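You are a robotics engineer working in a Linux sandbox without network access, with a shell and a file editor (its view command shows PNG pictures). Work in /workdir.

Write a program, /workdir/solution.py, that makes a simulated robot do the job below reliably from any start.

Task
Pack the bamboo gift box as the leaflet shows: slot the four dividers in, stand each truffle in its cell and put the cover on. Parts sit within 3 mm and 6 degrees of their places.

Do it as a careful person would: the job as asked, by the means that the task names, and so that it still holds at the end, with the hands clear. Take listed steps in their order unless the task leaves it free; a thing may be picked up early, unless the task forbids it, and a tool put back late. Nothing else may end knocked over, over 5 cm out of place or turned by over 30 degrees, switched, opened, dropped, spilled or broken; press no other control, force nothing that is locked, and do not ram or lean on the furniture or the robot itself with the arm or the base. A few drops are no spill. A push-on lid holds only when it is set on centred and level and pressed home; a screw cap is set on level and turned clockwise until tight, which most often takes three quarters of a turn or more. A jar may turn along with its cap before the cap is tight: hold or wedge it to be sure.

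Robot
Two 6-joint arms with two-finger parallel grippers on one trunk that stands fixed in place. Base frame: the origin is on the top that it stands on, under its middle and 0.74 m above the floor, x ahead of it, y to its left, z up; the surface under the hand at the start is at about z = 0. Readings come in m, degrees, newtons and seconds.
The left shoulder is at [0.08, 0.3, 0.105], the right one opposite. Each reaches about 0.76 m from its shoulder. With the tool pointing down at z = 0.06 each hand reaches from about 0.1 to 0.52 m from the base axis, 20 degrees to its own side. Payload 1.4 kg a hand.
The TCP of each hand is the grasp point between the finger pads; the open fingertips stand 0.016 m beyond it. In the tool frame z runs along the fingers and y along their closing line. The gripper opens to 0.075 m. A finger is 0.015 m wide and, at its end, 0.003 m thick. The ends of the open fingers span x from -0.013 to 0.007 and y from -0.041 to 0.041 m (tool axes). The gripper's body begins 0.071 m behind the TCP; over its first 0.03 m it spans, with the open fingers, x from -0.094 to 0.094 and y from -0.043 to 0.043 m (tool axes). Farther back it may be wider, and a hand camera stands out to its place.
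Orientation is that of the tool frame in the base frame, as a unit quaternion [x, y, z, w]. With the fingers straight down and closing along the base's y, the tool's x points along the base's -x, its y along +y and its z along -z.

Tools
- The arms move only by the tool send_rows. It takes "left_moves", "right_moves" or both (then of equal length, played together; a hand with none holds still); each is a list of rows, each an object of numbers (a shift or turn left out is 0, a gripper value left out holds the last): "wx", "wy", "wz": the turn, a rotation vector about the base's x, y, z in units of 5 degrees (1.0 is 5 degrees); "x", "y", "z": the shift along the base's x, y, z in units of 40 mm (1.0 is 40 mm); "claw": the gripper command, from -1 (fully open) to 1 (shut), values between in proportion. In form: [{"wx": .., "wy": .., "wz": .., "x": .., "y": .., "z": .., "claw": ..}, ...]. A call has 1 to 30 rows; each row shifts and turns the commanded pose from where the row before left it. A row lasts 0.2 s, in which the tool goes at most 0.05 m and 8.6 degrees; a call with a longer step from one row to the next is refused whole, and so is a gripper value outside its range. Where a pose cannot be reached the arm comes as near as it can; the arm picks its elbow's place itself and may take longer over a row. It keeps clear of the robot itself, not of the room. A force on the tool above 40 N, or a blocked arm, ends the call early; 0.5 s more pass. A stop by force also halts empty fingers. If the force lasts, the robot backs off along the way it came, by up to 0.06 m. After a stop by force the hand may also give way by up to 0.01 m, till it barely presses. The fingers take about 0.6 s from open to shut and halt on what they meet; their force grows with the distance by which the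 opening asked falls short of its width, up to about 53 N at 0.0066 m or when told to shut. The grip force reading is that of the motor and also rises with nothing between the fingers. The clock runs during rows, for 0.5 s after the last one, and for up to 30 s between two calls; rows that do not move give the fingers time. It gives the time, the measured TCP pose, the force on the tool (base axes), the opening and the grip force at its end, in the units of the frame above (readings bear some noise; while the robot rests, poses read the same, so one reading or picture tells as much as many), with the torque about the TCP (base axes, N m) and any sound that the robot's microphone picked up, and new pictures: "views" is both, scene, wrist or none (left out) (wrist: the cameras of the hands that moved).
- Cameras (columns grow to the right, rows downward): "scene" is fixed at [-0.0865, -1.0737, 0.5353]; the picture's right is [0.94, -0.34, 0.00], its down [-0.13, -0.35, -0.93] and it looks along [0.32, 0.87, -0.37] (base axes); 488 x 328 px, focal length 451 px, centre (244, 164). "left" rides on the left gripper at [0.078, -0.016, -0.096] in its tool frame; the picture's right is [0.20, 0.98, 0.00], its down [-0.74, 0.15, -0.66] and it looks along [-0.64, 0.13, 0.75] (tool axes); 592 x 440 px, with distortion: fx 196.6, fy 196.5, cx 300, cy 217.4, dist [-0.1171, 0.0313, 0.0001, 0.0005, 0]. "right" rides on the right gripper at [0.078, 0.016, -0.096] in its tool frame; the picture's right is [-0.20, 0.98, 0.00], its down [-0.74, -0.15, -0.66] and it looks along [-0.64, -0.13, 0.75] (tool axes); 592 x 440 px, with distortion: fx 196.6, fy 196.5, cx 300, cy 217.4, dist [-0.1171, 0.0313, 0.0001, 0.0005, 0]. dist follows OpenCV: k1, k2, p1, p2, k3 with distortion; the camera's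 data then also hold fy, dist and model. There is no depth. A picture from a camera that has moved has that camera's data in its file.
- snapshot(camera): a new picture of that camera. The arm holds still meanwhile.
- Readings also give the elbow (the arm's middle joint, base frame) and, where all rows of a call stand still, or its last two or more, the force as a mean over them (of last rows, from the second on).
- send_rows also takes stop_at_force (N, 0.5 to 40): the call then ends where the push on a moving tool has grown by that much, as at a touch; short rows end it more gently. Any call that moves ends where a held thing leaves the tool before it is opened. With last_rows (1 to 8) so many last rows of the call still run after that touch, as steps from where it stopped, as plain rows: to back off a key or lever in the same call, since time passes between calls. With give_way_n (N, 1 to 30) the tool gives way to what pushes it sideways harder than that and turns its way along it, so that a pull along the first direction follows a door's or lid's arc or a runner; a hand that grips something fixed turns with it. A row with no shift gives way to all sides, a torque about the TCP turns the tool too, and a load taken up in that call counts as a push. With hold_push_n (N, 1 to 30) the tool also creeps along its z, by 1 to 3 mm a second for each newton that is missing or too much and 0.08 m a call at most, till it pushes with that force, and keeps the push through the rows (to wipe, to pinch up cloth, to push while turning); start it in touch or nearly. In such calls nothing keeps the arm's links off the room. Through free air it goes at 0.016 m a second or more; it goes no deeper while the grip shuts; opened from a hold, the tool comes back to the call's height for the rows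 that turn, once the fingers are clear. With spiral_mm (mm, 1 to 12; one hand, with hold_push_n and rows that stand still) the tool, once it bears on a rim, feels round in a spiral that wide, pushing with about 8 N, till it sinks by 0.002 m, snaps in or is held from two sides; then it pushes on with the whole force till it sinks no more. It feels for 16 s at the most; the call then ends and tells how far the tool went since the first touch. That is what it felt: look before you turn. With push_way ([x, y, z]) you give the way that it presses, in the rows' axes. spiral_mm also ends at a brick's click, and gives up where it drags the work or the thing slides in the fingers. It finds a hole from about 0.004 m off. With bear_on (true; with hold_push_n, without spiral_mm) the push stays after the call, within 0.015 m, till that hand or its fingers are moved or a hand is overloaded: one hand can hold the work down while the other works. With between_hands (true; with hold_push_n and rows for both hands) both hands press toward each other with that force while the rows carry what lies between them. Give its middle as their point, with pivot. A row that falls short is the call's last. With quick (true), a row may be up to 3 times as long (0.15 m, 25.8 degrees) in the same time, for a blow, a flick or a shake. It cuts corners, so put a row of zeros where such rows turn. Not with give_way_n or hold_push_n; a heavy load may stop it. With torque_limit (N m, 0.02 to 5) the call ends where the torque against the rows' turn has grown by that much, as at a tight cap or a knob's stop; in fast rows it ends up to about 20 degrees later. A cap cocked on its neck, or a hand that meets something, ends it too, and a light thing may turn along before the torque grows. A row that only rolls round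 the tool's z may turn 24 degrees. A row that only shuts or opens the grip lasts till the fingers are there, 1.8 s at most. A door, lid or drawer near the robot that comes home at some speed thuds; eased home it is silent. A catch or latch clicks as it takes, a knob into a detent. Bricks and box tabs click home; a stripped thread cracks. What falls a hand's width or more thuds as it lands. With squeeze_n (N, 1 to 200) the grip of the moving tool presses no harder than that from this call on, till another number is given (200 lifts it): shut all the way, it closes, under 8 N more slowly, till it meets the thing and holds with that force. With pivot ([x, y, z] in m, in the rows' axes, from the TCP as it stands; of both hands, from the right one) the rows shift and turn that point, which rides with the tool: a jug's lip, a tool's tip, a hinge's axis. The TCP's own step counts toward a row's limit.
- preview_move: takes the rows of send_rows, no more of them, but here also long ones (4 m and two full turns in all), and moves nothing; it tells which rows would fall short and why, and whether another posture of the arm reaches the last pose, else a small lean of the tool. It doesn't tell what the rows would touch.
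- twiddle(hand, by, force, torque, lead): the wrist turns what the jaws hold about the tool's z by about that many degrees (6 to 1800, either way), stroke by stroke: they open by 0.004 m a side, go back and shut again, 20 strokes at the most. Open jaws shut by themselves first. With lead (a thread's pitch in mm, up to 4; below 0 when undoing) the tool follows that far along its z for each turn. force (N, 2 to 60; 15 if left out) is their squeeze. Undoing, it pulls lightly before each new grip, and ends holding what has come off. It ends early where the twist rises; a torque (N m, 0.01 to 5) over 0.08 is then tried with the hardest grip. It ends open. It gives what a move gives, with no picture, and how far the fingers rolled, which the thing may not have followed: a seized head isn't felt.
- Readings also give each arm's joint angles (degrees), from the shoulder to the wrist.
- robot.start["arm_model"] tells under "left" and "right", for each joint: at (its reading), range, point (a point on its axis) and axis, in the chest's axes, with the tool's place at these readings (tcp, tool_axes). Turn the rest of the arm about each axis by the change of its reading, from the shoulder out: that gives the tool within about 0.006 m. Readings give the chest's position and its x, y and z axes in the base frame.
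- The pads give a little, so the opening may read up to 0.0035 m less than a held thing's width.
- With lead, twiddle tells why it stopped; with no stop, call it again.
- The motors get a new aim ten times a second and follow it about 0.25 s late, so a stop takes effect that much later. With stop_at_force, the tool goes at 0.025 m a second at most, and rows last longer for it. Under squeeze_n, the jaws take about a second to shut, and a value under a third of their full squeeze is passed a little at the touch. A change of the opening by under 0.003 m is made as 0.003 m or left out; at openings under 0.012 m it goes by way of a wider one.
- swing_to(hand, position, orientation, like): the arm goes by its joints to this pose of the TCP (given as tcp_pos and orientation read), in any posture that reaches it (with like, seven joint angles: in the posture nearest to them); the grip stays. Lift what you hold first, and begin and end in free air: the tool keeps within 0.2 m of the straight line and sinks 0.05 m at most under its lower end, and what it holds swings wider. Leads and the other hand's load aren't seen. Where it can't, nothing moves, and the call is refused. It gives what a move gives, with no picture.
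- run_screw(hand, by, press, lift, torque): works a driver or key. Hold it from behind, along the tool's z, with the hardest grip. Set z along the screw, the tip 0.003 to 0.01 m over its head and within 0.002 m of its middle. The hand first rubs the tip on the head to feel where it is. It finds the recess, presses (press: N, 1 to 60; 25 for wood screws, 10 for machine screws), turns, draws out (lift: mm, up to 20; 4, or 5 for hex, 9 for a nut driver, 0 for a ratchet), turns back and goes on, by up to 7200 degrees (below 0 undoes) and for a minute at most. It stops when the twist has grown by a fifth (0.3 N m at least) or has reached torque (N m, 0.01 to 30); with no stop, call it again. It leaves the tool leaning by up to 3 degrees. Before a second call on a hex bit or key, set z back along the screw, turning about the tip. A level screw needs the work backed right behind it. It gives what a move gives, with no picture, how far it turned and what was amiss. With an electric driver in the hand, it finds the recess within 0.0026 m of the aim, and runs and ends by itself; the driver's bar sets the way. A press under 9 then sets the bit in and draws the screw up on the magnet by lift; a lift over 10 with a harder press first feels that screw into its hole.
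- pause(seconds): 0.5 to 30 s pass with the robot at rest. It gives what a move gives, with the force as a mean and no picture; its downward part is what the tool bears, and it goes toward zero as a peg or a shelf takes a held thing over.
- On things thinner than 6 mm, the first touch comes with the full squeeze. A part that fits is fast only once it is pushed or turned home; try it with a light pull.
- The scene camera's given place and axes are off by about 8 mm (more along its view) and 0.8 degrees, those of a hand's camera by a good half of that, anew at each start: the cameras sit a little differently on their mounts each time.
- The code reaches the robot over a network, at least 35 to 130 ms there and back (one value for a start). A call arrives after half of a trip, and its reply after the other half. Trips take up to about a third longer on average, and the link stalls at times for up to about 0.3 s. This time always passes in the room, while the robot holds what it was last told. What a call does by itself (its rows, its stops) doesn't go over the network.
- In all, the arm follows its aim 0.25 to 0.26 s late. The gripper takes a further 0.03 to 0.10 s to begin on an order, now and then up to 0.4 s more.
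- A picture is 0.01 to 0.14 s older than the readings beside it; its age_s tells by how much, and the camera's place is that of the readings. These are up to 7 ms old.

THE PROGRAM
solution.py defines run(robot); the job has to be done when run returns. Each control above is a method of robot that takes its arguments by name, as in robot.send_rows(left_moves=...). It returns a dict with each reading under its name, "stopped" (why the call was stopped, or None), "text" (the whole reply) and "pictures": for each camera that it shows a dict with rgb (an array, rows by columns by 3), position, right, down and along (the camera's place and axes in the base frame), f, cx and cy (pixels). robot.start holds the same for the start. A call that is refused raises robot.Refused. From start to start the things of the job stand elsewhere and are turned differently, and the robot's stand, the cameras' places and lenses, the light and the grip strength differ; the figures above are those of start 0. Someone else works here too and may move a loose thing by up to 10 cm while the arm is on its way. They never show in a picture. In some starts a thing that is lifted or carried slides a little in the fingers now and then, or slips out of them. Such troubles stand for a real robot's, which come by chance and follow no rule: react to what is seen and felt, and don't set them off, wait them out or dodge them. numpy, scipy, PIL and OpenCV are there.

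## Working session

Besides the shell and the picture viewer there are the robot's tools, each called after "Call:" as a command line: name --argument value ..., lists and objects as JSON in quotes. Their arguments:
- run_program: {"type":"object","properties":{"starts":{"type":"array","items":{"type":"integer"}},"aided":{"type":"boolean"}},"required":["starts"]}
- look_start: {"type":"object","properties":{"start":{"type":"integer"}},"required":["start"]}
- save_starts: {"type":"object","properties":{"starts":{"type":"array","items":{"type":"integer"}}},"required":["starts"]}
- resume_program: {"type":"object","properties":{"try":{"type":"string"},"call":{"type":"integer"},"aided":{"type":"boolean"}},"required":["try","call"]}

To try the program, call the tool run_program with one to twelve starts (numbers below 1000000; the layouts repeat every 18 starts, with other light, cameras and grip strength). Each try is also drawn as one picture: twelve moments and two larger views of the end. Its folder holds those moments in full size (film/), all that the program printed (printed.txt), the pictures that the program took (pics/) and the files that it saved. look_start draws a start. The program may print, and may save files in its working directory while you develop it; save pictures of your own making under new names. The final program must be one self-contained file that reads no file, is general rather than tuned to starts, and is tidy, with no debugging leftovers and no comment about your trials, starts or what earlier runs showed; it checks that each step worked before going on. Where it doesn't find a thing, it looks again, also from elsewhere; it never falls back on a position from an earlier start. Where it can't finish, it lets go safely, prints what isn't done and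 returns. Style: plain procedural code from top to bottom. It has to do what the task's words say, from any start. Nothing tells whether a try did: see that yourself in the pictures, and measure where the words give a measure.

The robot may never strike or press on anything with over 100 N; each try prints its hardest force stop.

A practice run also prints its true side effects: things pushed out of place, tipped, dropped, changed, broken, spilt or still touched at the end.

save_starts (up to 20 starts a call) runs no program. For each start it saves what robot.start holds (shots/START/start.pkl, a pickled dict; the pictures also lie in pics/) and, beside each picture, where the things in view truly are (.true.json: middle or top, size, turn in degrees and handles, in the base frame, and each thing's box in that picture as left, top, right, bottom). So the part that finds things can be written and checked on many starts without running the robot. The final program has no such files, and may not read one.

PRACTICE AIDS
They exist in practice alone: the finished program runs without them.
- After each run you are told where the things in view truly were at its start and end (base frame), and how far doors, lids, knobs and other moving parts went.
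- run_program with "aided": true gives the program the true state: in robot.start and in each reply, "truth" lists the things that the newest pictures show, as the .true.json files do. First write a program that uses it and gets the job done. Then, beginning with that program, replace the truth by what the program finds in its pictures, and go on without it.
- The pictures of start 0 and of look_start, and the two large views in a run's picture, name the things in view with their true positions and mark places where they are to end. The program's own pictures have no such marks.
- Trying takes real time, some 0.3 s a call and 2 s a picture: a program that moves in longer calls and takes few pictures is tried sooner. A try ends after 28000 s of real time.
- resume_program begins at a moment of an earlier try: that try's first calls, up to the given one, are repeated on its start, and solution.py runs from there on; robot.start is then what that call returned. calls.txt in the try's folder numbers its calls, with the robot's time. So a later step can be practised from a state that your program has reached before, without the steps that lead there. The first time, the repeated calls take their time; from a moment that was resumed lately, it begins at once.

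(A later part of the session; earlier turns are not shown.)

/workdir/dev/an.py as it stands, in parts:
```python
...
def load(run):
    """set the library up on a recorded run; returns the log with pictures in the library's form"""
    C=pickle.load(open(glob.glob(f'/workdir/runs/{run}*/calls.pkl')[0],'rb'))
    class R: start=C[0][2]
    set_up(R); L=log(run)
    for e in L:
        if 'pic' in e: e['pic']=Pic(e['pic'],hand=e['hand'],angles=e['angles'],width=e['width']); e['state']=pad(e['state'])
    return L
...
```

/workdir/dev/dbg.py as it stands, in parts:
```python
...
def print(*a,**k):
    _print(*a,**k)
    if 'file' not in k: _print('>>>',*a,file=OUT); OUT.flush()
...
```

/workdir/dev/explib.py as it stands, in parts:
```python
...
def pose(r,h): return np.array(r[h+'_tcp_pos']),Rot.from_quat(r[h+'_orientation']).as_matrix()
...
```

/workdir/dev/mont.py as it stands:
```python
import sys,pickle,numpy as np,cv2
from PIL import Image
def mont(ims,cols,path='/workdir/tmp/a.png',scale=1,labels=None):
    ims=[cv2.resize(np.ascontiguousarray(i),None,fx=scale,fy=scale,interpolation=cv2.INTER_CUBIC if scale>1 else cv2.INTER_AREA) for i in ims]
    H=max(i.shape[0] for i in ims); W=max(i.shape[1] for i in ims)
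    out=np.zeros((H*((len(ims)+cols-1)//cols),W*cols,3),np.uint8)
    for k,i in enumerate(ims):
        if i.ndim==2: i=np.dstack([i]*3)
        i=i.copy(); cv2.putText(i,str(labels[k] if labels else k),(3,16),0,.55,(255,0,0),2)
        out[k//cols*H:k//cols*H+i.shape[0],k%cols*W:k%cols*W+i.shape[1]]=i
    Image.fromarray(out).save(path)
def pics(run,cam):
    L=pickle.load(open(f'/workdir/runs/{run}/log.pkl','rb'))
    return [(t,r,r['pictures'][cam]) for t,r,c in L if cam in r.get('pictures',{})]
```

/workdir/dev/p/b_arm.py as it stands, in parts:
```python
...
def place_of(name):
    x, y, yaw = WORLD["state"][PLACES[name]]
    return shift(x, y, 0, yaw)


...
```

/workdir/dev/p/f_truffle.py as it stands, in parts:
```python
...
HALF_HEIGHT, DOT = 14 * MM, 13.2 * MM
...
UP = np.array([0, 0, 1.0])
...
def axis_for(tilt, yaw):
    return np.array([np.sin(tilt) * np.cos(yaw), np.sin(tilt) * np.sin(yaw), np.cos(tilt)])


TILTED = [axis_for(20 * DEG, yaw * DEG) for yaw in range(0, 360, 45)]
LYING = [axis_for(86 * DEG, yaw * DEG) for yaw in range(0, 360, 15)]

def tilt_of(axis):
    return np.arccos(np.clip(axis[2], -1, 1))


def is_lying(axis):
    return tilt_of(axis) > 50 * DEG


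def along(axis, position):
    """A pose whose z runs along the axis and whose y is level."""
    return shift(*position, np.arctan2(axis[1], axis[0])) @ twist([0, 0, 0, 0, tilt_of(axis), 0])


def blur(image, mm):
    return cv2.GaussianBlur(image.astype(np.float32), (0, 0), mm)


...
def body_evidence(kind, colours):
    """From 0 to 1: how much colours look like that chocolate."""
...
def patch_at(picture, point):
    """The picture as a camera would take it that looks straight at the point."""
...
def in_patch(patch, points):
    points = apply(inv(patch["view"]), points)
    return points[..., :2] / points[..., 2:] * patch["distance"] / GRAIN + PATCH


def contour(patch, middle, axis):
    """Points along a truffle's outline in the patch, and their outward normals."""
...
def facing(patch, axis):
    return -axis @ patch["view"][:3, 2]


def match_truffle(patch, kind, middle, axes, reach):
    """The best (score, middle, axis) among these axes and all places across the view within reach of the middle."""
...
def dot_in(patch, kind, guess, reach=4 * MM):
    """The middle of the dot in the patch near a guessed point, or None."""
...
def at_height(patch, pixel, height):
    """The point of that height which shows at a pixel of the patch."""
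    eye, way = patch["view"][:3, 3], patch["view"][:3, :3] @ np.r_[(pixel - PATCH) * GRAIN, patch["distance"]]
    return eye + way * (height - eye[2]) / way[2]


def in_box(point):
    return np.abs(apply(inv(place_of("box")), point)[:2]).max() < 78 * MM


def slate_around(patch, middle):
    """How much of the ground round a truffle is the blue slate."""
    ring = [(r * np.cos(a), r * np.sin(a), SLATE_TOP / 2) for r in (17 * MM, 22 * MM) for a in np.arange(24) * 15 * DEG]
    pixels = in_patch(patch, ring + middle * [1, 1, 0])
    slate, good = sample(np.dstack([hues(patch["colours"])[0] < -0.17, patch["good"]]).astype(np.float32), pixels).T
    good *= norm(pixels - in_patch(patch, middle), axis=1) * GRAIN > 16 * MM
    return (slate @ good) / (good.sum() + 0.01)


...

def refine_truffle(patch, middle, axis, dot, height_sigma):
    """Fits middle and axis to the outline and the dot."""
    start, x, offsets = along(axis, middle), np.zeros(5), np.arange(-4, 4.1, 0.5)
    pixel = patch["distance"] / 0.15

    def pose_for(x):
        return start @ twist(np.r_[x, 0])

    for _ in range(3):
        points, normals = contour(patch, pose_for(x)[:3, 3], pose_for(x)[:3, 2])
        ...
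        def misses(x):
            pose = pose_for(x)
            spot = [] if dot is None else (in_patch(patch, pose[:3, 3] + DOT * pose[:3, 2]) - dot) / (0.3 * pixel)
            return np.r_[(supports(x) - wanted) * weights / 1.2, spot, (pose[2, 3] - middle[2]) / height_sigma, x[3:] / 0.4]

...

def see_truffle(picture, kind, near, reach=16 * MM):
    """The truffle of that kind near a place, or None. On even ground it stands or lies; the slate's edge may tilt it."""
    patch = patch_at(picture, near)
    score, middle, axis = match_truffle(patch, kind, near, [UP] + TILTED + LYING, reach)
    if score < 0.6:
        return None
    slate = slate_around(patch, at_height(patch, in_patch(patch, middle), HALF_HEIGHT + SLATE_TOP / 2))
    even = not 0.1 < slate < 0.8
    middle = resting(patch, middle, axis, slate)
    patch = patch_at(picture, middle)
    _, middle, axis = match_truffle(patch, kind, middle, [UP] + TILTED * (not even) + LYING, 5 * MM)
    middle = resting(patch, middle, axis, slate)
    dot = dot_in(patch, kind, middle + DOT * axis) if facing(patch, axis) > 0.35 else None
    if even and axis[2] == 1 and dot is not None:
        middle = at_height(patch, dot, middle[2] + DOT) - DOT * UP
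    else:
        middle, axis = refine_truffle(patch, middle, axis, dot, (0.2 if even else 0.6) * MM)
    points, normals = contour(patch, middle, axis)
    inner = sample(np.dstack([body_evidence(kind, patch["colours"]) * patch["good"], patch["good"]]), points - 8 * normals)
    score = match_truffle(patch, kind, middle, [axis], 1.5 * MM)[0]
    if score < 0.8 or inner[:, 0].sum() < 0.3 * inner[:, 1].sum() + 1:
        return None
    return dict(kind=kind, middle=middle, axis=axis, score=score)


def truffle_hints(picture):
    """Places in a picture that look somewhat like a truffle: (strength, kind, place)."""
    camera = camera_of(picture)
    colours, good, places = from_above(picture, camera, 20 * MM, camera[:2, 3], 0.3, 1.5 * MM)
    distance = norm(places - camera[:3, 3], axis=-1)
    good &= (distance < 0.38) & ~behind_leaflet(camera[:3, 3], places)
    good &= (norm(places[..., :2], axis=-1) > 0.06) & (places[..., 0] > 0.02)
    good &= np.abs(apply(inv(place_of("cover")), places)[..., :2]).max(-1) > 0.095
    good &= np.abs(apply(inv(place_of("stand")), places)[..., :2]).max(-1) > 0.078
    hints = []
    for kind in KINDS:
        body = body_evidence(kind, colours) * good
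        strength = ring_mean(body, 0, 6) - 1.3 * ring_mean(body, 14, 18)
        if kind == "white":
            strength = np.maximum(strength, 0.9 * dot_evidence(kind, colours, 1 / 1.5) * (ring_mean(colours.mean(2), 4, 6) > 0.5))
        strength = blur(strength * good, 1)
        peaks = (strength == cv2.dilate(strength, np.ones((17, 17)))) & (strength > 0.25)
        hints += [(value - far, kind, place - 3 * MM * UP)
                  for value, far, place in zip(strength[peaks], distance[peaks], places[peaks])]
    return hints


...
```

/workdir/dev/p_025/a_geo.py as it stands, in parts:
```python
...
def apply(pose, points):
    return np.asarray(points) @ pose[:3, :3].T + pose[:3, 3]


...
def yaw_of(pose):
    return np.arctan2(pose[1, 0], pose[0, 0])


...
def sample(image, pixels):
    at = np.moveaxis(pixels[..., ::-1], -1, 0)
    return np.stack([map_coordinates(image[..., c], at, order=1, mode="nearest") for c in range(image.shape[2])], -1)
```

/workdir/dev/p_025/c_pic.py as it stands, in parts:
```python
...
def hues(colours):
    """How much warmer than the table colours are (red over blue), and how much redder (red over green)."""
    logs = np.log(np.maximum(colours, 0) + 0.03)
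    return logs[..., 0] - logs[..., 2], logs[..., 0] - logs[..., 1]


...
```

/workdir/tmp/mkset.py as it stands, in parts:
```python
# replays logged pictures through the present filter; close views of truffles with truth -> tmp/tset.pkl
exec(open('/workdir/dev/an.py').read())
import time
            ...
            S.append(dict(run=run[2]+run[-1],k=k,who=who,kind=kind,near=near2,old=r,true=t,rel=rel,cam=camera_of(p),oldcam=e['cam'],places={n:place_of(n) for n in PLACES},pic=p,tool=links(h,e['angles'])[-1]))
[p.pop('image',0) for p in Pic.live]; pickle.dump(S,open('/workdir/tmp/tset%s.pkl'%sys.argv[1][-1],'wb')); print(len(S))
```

```bash
cd /workdir/dev; python - <<'E'
s=open('p/f_truffle.py').read()
s=s.replace('TILTED = [axis_for(20 * DEG, yaw * DEG) for yaw in range(0, 360, 45)]\n','')
i=s.index('def slate_around'); j=s.index('def refine_truffle')
s=s[:i]+'''def off_slate(point):
    """How far a point lies outside the slate, and in which direction."""
    local = apply(inv(place_of("slate")), point)[:2]
    out = np.sign(local) * np.maximum(np.abs(local) - SLATE_HALF, 0)
    return norm(out) if "slate" in WORLD["found"] else np.inf, np.arctan2(out[1], out[0]) + yaw_of(place_of("slate"))


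def ways_to_rest(point):
    """A truffle stands or lies; with its foot partly on the slate it tilts away from that."""
    distance, outward = off_slate(point)
    return [UP] + LYING + [axis_for(tilt * DEG, outward) for tilt in (15, 19, 24) if 3 * MM < distance < 21 * MM]


def resting(patch, middle, axis):
    """The point on the line of sight to a truffle's middle where it rests on the box, the table, the slate or its edge."""
    pixel = in_patch(patch, middle)
    on_slate = off_slate(at_height(patch, pixel, HALF_HEIGHT + SLATE_TOP / 2))[0] < 6 * MM
    ground = FLOOR if in_box(middle) else SLATE_TOP * (0.5 if 0.5 < axis[2] < 1 else on_slate)
    return at_height(patch, pixel, ground + (13 * MM if is_lying(axis) else HALF_HEIGHT))


'''+s[j:]
s=s.replace('def refine_truffle(patch, middle, axis, dot, height_sigma):\n    """Fits middle and axis to the outline and the dot."""','def refine_truffle(patch, middle, axis, dot, turn):\n    """Fits the middle, at its height, and the axis, within about that turn, to the outline and the dot."""')
s=s.replace('(pose[2, 3] - middle[2]) / height_sigma, x[3:] / 0.4]','(pose[2, 3] - middle[2]) / (0.2 * MM), x[3:] / turn]')
i=s.index('def see_truffle'); j=s.index('def truffle_hints')
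s=s[:i]+'''def see_truffle(picture, kind, near, reach=16 * MM, known=None):
    """The truffle of that kind near a place, or None. Its axis may be known already."""
    patch = patch_at(picture, near)
    score, middle, axis = match_truffle(patch, kind, near, ways_to_rest(near) if known is None else [known], reach)
    if score < 0.55:
        return None
    middle = resting(patch, middle, axis)
    patch = patch_at(picture, middle)
    _, middle, axis = match_truffle(patch, kind, middle, ways_to_rest(middle) if known is None else [known], 5 * MM)
    middle = resting(patch, middle, axis)
    dot = dot_in(patch, kind, middle + DOT * axis) if facing(patch, axis) > 0.35 else None
    if axis[2] == 1 and dot is not None:
        middle = at_height(patch, dot, middle[2] + DOT) - DOT * UP
    elif axis[2] == 1 or known is not None:
        middle = refine_truffle(patch, middle, axis, dot, 0.5 * DEG)[0]
    else:
        middle, axis = refine_truffle(patch, middle, axis, dot, (20 if is_lying(axis) else 4) * DEG)
    points, normals = contour(patch, middle, axis)
    inner = sample(np.dstack([body_evidence(kind, patch["colours"]) * patch["good"], patch["good"]]), points - 8 * normals)
    score = match_truffle(patch, kind, middle, [axis], 1.5 * MM)[0]
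    if score < 0.8 or inner[:, 0].sum() < 0.3 * inner[:, 1].sum() + 1:
        return None
    return dict(kind=kind, middle=middle, axis=axis, score=score)


'''+s[j:]
open('p/f_truffle.py','w').write(s)
E
cat > /workdir/tmp/tev.py <<'E'
exec(open('/workdir/dev/an.py').read())
import time
S=pickle.load(open('/workdir/tmp/tset%s.pkl'%sys.argv[1],'rb')); ims=[]; t0=time.time(); E=[]; n=0
want=sys.argv[2:]; WORLD['found']={'slate'}
for s in S:
    if 'survey' in s or not s['true']: continue
    name=f"{s['run']}:{s['k']}"
    if want and want!=['odd'] and name not in want: continue
    n+=1; camera_of=lambda p:s['cam']; place_of=lambda n:s['places'][n]
    t=s['true']; cell='cell' in s['who']; tr=s['rel'] if cell else np.array(t['centre'])
    near=s['near'].copy(); eye=s['cam'][:3,3]; near=eye+(near-eye)*(tr[2]-eye[2])/(near[2]-eye[2])
    r=see_truffle(s['pic'],s['kind'],near,12*MM)
    d=(r['middle']-tr)*1e3 if r else None; back=apply(inv(s['tool']),near)[2]*1e3-12.5
    odd=not r or abs(d[2])>1.2 or abs(tilt_of(r['axis'])/DEG-t['tilt'])>(5 if t['tilt']<50 else 22) or (cell and norm(d[:2])>1.5) or r['score']<1.0
    if r and cell and not odd: E.append(apply(inv(along(s['cam'][:3,2],[0,0,0])),d*[1,1,0])[:2])
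    if odd: print(name,s['kind'],s['who'][4:],f'back {back:.0f} true z',round(t['centre'][2]*1e3),'tilt',t['tilt'],'->',f"{d} tilt {tilt_of(r['axis'])/DEG:.0f} s{r['score']:.2f}" if r else f"None")
    if name in want or (odd and want==['odd']):
        P=patch_at(s['pic'],near); im=np.ascontiguousarray(cv2.resize((np.clip(P['colours']*.8,0,1)**.8*255).astype(np.uint8),None,fx=1.5,fy=1.5))
        if r:
            for q in contour(P,r['middle'],r['axis'])[0][::2]: cv2.circle(im,(int(q[0]*1.5+1),int(q[1]*1.5+1)),1,(0,160,0),-1)
            q=in_patch(P,r['middle']+DOT*r['axis']); cv2.circle(im,(int(q[0]*1.5+1),int(q[1]*1.5+1)),1,(0,255,255),-1)
        cv2.putText(im,f"{name} {tilt_of(r['axis'])/DEG if r else -1:.0f}",(4,14),0,.5,(255,0,0)); ims.append(im)
print(n,'views; cell errors mean',np.mean(E,0),'sd',np.std(E,0),len(E),'time',(time.time()-t0)/n)
if ims:
    while len(ims)%7: ims.append(ims[0]*0)
    cv2.imwrite('/workdir/tmp/m%s.png'%sys.argv[1],np.vstack([np.hstack(ims[i:i+7]) for i in range(0,len(ims),7)])[...,::-1])
E
cd /workdir; (python tmp/tev.py 0 odd > tmp/o1 2>&1 & python tmp/tev.py 8 odd > tmp/o2 2>&1; wait); cat tmp/o1 tmp/o2
```

```text
Traceback (most recent call last):
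  File "/workdir/tmp/tev.py", line 12, in <module>
    r=see_truffle(s['pic'],s['kind'],near,12*MM)
  File "/workdir/dev/p/f_truffle.py", line 210, in see_truffle
    patch = patch_at(picture, near)
  File "/workdir/dev/p/f_truffle.py", line 77, in patch_at
    colours = np.maximum(cv2.remap(picture["image"], pixels.astype(np.float32), None, cv2.INTER_CUBIC), 0)
                                   ~~~~~~~^^^^^^^^^
  File "<string>", line 16, in __missing__
  File "/workdir/dev/p/c_pic.py", line 29, in prepare
    mask_hand(picture)
    ~~~~~~~~~^^^^^^^^^
  File "/workdir/dev/p/c_pic.py", line 35, in mask_hand
    mask, to_camera = np.zeros(picture["rgb"].shape[:2], np.uint8), inv(ARMS[picture["hand"]]["eye"])
                                                                        ~~~~^^^^^^^^^^^^^^^^^
KeyError: 'right'
Traceback (most recent call last):
  File "/workdir/tmp/tev.py", line 12, in <module>
    r=see_truffle(s['pic'],s['kind'],near,12*MM)
  File "/workdir/dev/p/f_truffle.py", line 210, in see_truffle
    patch = patch_at(picture, near)
  File "/workdir/dev/p/f_truffle.py", line 77, in patch_at
    colours = np.maximum(cv2.remap(picture["image"], pixels.astype(np.float32), None, cv2.INTER_CUBIC), 0)
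                                   ~~~~~~~^^^^^^^^^
  File "<string>", line 16, in __missing__
  File "/workdir/dev/p/c_pic.py", line 29, in prepare
    mask_hand(picture)
    ~~~~~~~~~^^^^^^^^^
  File "/workdir/dev/p/c_pic.py", line 35, in mask_hand
    mask, to_camera = np.zeros(picture["rgb"].shape[:2], np.uint8), inv(ARMS[picture["hand"]]["eye"])
                                                                        ~~~~^^^^^^^^^^^^^^^^^
KeyError: 'right'
```

```bash
cd /workdir; sed -i 's/^want=sys.argv\[2:\];/mask_hand=lambda p:0\nwant=sys.argv[2:];/' tmp/tev.py; (python tmp/tev.py 0 odd > tmp/o1 2>&1 & python tmp/tev.py 8 odd > tmp/o2 2>&1; wait); cat tmp/o1 tmp/o2
```

```text
50:230 pink again back -0 true z 14 tilt 0 -> [-2.6  0.3 -0.5] tilt 65 s1.62
50:320 dark again back -1 true z 14 tilt 0 -> [ -1.8 -10.9   2. ] tilt 0 s1.45
50:321 dark again back 5 true z 14 tilt 0 -> [ -2.2 -11.2   2.8] tilt 0 s1.40
50:326 dark again back 49 true z 11 tilt 111 -> None
50:327 dark again back 46 true z 11 tilt 111 -> [ 3.8 -4.6  1.9] tilt 73 s1.36
50:328 dark again back 55 true z 11 tilt 111 -> [ 4.  -4.8  2. ] tilt 83 s1.36
50:329 dark again back 55 true z 11 tilt 111 -> [ 4.8 -4.7  2. ] tilt 86 s1.25
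50:330 dark again back 55 true z 11 tilt 111 -> [ 4.3 -4.9  2. ] tilt 76 s1.35
50:331 dark again back 42 true z 11 tilt 111 -> [ 3.8 -5.2  2. ] tilt 77 s1.27
50:332 dark again back 8 true z 11 tilt 111 -> [ 6.7 -4.9  2. ] tilt 111 s1.19
50:333 dark again back 10 true z 11 tilt 111 -> [ 6.6 -4.8  2. ] tilt 100 s1.20
50:334 dark again back 7 true z 11 tilt 111 -> [ 6.9 -5.1  2. ] tilt 113 s1.18
50:353 dark again back 43 true z 12 tilt 112 -> [ 4.5 -5.3  1. ] tilt 73 s1.34
50:354 dark again back 33 true z 12 tilt 112 -> [ 0.8 -5.4  1. ] tilt 90 s1.47
50:355 dark again back 2 true z 12 tilt 112 -> [ 1.1 -5.7  1. ] tilt 86 s1.37
57:97 pink in_cell back 2 true z 22 tilt 0 -> [-4.5 -0.2 -0. ] tilt 0 s1.53
57:98 pink in_cell back 30 true z 22 tilt 0 -> [-2.1 -1.5 -0. ] tilt 0 s2.04
57:130 white again back 49 true z 20 tilt 0 -> None
57:172 dark in_cell back -3 true z 22 tilt 0 -> [ 1.6 -1.1 -0. ] tilt 0 s1.69
57:173 dark in_cell back 25 true z 22 tilt 0 -> [ 1.1 -1.6 -0. ] tilt 0 s1.98
57:199 white again back 0 true z 22 tilt 0 -> None
57:240 dark again back 34 true z 14 tilt 0 -> [-7.8  4.9 -1. ] tilt 82 s1.44
57:241 dark again back -4 true z 14 tilt 0 -> [-7.3  6.3 -1. ] tilt 71 s1.45
57:246 dark again back 47 true z 14 tilt 134 -> None
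57:281 white again back 26 true z 20 tilt 0 -> None
57:312 dark again back 48 true z 14 tilt 134 -> [-7.6 -1.3 -1. ] tilt 67 s1.32
57:314 dark again back 35 true z 14 tilt 134 -> [-7.5  0.7 -0.9] tilt 66 s1.44
57:315 dark again back 1 true z 14 tilt 134 -> [-7.8  0.6 -0.8] tilt 64 s1.33
57:316 dark again back 2 true z 14 tilt 134 -> [-10.3  -3.2  -0.9] tilt 61 s1.31
57:357 white again back -5 true z 20 tilt 0 -> None
160 views; cell errors mean [ 0.2 -0. ] sd [0.3 0.4] 30 time 0.09439312517642975
58:98 dark in_cell back 2 true z 22 tilt 0 -> [-0.3 -1.6 -0. ] tilt 0 s1.62
58:99 dark in_cell back 30 true z 22 tilt 0 -> [ 0.  -1.9  0. ] tilt 0 s1.85
58:103 dark again back -1 true z 22 tilt 0 -> [-13.7  -3.8  -1. ] tilt 94 s1.11
58:119 dark in_cell back 0 true z 22 tilt 0 -> [ 2.9 -2.2 -0. ] tilt 0 s1.83
58:120 dark in_cell back 27 true z 22 tilt 0 -> [ 2.  -3.1 -0. ] tilt 0 s1.91
58:315 pink again back -5 true z 20 tilt 0 -> [-10.    1.3  -0.9] tilt 81 s1.56
58:316 pink again back -3 true z 20 tilt 0 -> [-9.5  1.4 -0.7] tilt 80 s1.55
58:322 pink again back 43 true z 13 tilt 133 -> [-16.2   6.2   0. ] tilt 64 s1.47
58:323 pink again back 40 true z 13 tilt 133 -> [-14.9   7.    0. ] tilt 89 s1.59
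58:324 pink again back 42 true z 13 tilt 133 -> [-15.7   7.7   0.1] tilt 62 s1.50
58:325 pink again back 49 true z 13 tilt 133 -> [-16.2   6.8   0. ] tilt 81 s1.63
58:326 pink again back 36 true z 13 tilt 133 -> [-16.2   7.    0. ] tilt 77 s1.61
58:327 pink again back 2 true z 13 tilt 133 -> [-14.9   6.9   1. ] tilt 0 s1.50
58:332 pink again back 43 true z 13 tilt 84 -> None
58:333 pink again back 51 true z 13 tilt 84 -> [-11.1   3.2   1. ] tilt 0 s1.81
58:374 pink again back 35 true z 13 tilt 84 -> [-10.8   4.    1. ] tilt 0 s1.80
58:376 pink again back -2 true z 13 tilt 84 -> [-10.3   3.9   1. ] tilt 0 s1.80
58:378 pink again back -2 true z 13 tilt 84 -> [-10.8   2.6   1. ] tilt 0 s1.50
58:385 pink in_cell back -3 true z 21 tilt 95 -> [-1.   0.9  1.1] tilt 0 s1.12
58:386 pink in_cell back 23 true z 21 tilt 95 -> [-1.5 -0.6  0.9] tilt 0 s1.34
58:388 pink again back 41 true z 21 tilt 95 -> [-12.6   4.    1. ] tilt 0 s1.57
58:390 pink again back -0 true z 21 tilt 95 -> [-13.2   6.8   1. ] tilt 0 s1.25
58:391 pink again back -0 true z 21 tilt 95 -> [-13.   6.   1.] tilt 0 s1.21
58:399 pink in_cell back 25 true z 21 tilt 95 -> [ 0.4 -2.6  0. ] tilt 98 s1.33
32:106 dark in_cell back 10 true z 22 tilt 0 -> [-0.  -1.6  0. ] tilt 0 s1.62
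32:119 white in_cell back 3 true z 22 tilt 0 -> [-2.2  0.4 -0. ] tilt 0 s1.50
32:150 dark in_cell back 4 true z 22 tilt 0 -> [-1.1 -1.2 -0. ] tilt 0 s1.42
33:134 dark in_cell back 7 true z 22 tilt 0 -> [-1.  -1.2 -0. ] tilt 0 s1.71
33:185 pink in_cell back 2 true z 22 tilt 0 -> [ 2.3 20.1 -0. ] tilt 0 s1.83
33:226 dark in_cell back 2 true z 22 tilt 0 -> [-2.6 -1.5 -0. ] tilt 0 s1.73
34:115 white in_cell back -2 true z 22 tilt 0 -> [-13.2   1.2  -1. ] tilt 83 s0.98
238 views; cell errors mean [ 0.1 -0.3] sd [0.5 0.5] 39 time 0.09439292875658564
```

View /workdir/tmp/m0.png

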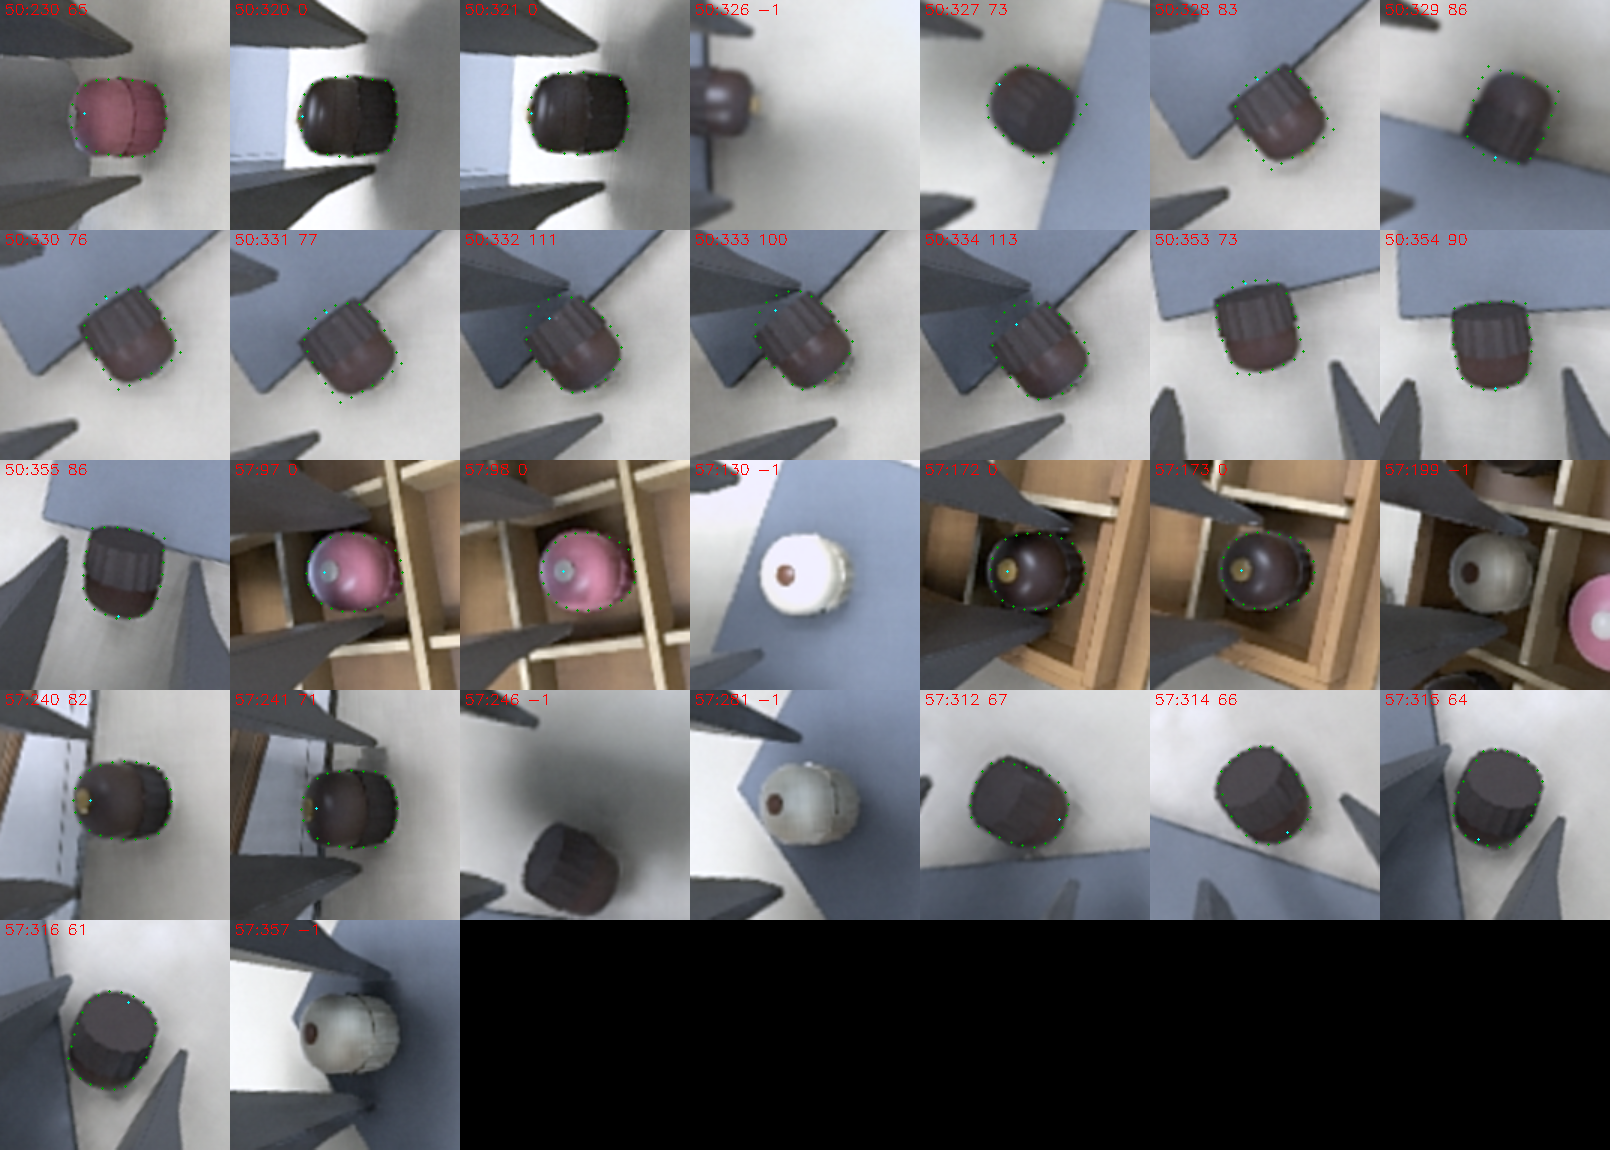

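View /workdir/tmp/m8.png

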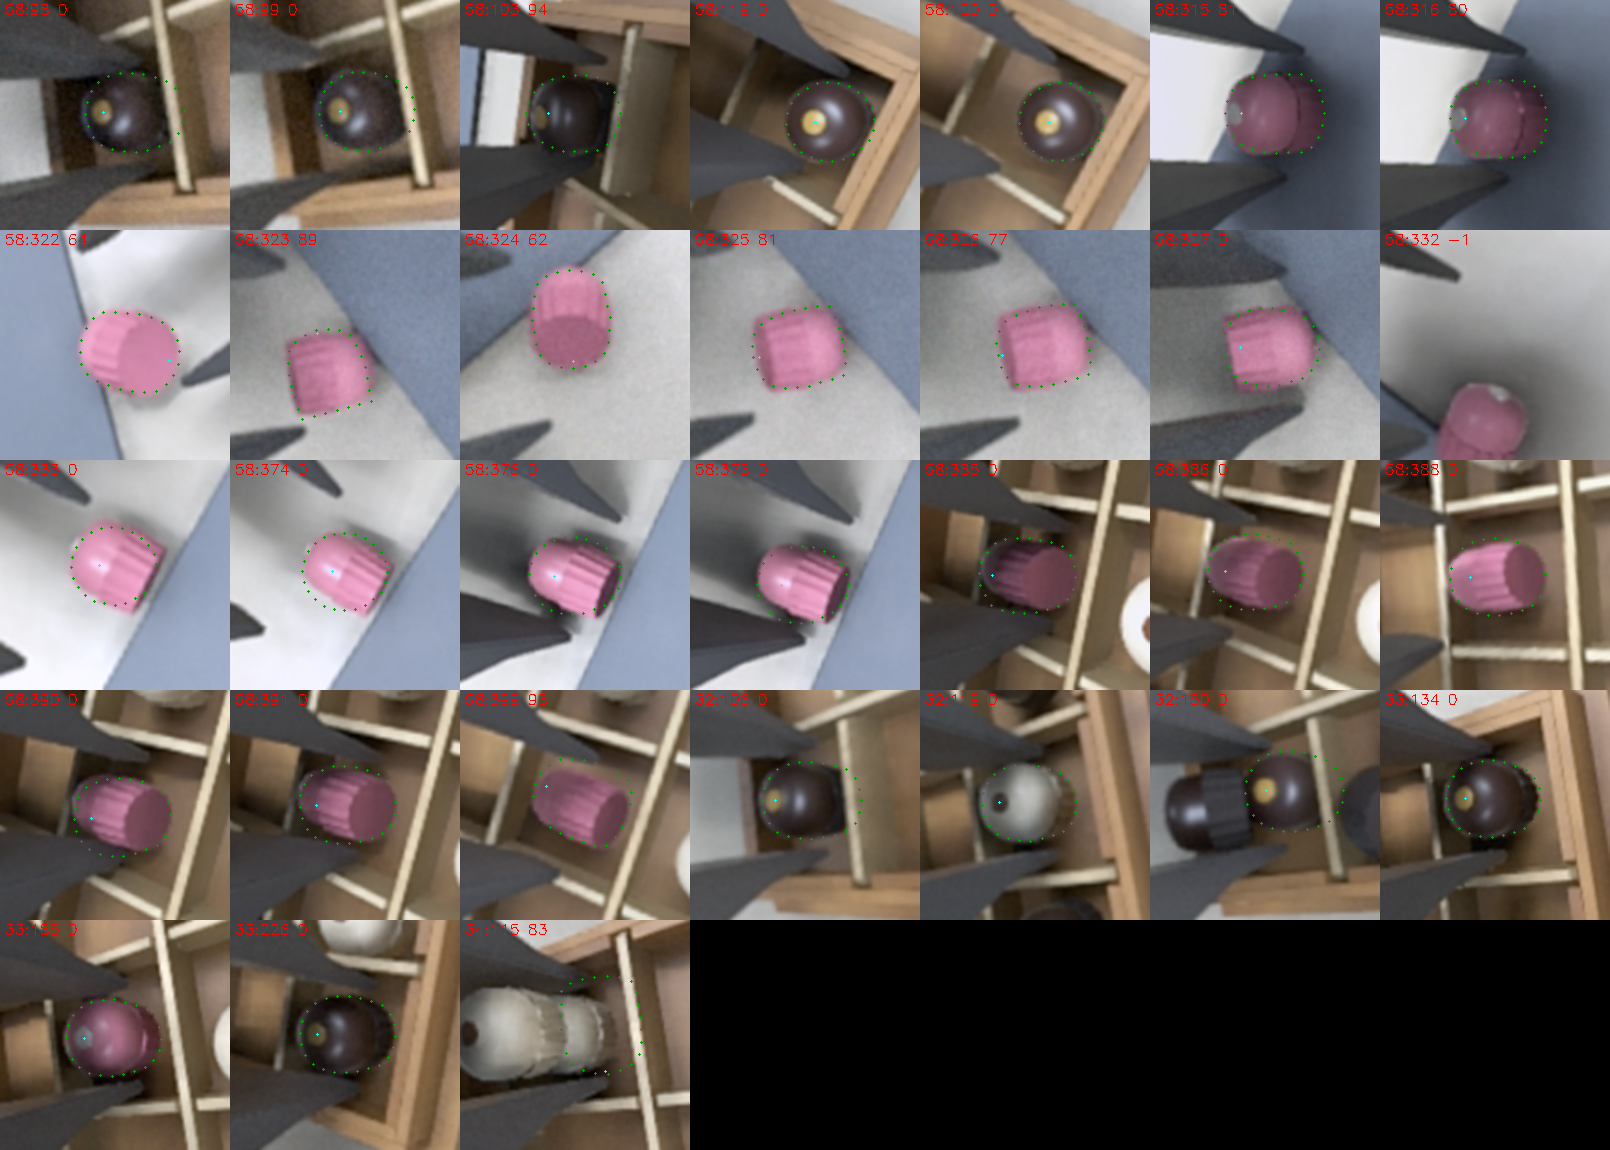

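```bash
cd /workdir; cat > tmp/t1.py <<'E'
exec(open('/workdir/dev/an.py').read())
mask_hand=lambda p:0; WORLD['found']={'slate'}; D={k:[] for k in KINDS}; B={k:[] for k in KINDS}
np.set_printoptions(precision=2)
for f in '08':
  S=pickle.load(open('/workdir/tmp/tset%s.pkl'%f,'rb'))
  for s in S:
    if 'survey' in s or not s['true']: continue
    name=f"{s['run']}:{s['k']}"; camera_of=lambda p:s['cam']; place_of=lambda n:s['places'][n]; t=s['true']
    hl=name in('58:333','58:374','58:376','58:378','58:388','58:386')
    if t['tilt']>3 and not hl: continue
    near=s['near'].copy(); eye=s['cam'][:3,3]; near=eye+(near-eye)*(t['centre'][2]-eye[2])/(near[2]-eye[2])
    P=patch_at(s['pic'],near); sc,m,ax=match_truffle(P,s['kind'],near,[UP],10*MM); P=patch_at(s['pic'],m)
    dot=dot_in(P,s['kind'],m+DOT*UP); c=blur(P['colours'],2)
    if dot is not None:
        v=sample(c,dot[None])[0]; row=[*hues(v),v.mean()]
        if hl: print('highlight',name,np.array(row))
        else: D[s['kind']].append(row)
    elif not hl: print('no dot',name,s['kind'],'view',round(np.arccos(facing(P,UP))/DEG),'score %.2f'%sc)
    if not hl:
        pts,n=contour(P,m,UP); v=sample(c,pts-8*n); B[s['kind']]+=list(np.c_[hues(v)[0],hues(v)[1],v.mean(1)])
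for k in KINDS:
    print(k,len(D[k]),'dot warm/red/bright pct 0,5,50,95,100\n',np.percentile(D[k],(0,5,50,95,100),0).T,'\n body 2,10,50,90,98\n',np.percentile(B[k],(2,10,50,90,98),0).T)
E
python tmp/t1.py
```

```text
no dot 50:229 pink view 58 score 1.61
no dot 50:230 pink view 65 score 1.56
no dot 50:317 dark view 50 score 1.22
no dot 50:318 dark view 67 score 1.47
no dot 50:319 dark view 66 score 1.50
no dot 50:320 dark view 73 score 1.42
no dot 50:321 dark view 73 score 1.38
no dot 57:239 dark view 49 score 1.55
no dot 57:240 dark view 54 score 1.39
no dot 57:241 dark view 61 score 1.39
no dot 58:103 dark view 54 score 0.99
no dot 58:104 dark view 53 score 1.05
no dot 58:315 pink view 53 score 1.52
no dot 58:316 pink view 53 score 1.52
highlight 58:333 [0.02 0.2  1.12]
highlight 58:374 [0.01 0.19 1.1 ]
highlight 58:376 [0.01 0.2  1.08]
no dot 34:115 white view 39 score 0.88
pink 31 dot warm/red/bright pct 0,5,50,95,100
 [[-0.18 -0.09 -0.04  0.01  0.02]
 [-0.06 -0.02  0.01  0.06  0.07]
 [ 0.3   0.45  0.69  1.31  1.44]] 
 body 2,10,50,90,98
 [[0.02 0.15 0.25 0.37 0.44]
 [0.11 0.32 0.48 0.54 0.58]
 [0.18 0.22 0.43 0.86 1.01]]
white 128 dot warm/red/bright pct 0,5,50,95,100
 [[0.2  0.25 0.4  0.49 0.64]
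 [0.15 0.2  0.3  0.34 0.43]
 [0.1  0.17 0.31 0.48 0.62]] 
 body 2,10,50,90,98
 [[-0.04  0.01  0.09  0.18  0.26]
 [-0.03 -0.01  0.02  0.06  0.16]
 [ 0.28  0.4   0.69  1.04  1.25]]
dark 132 dot warm/red/bright pct 0,5,50,95,100
 [[0.36 0.46 0.62 0.71 0.73]
 [0.09 0.13 0.16 0.17 0.18]
 [0.23 0.28 0.52 0.92 1.12]] 
 body 2,10,50,90,98
 [[-0.03  0.05  0.19  0.44  0.62]
 [ 0.03  0.07  0.16  0.24  0.29]
 [ 0.07  0.1   0.18  0.29  0.44]]
```

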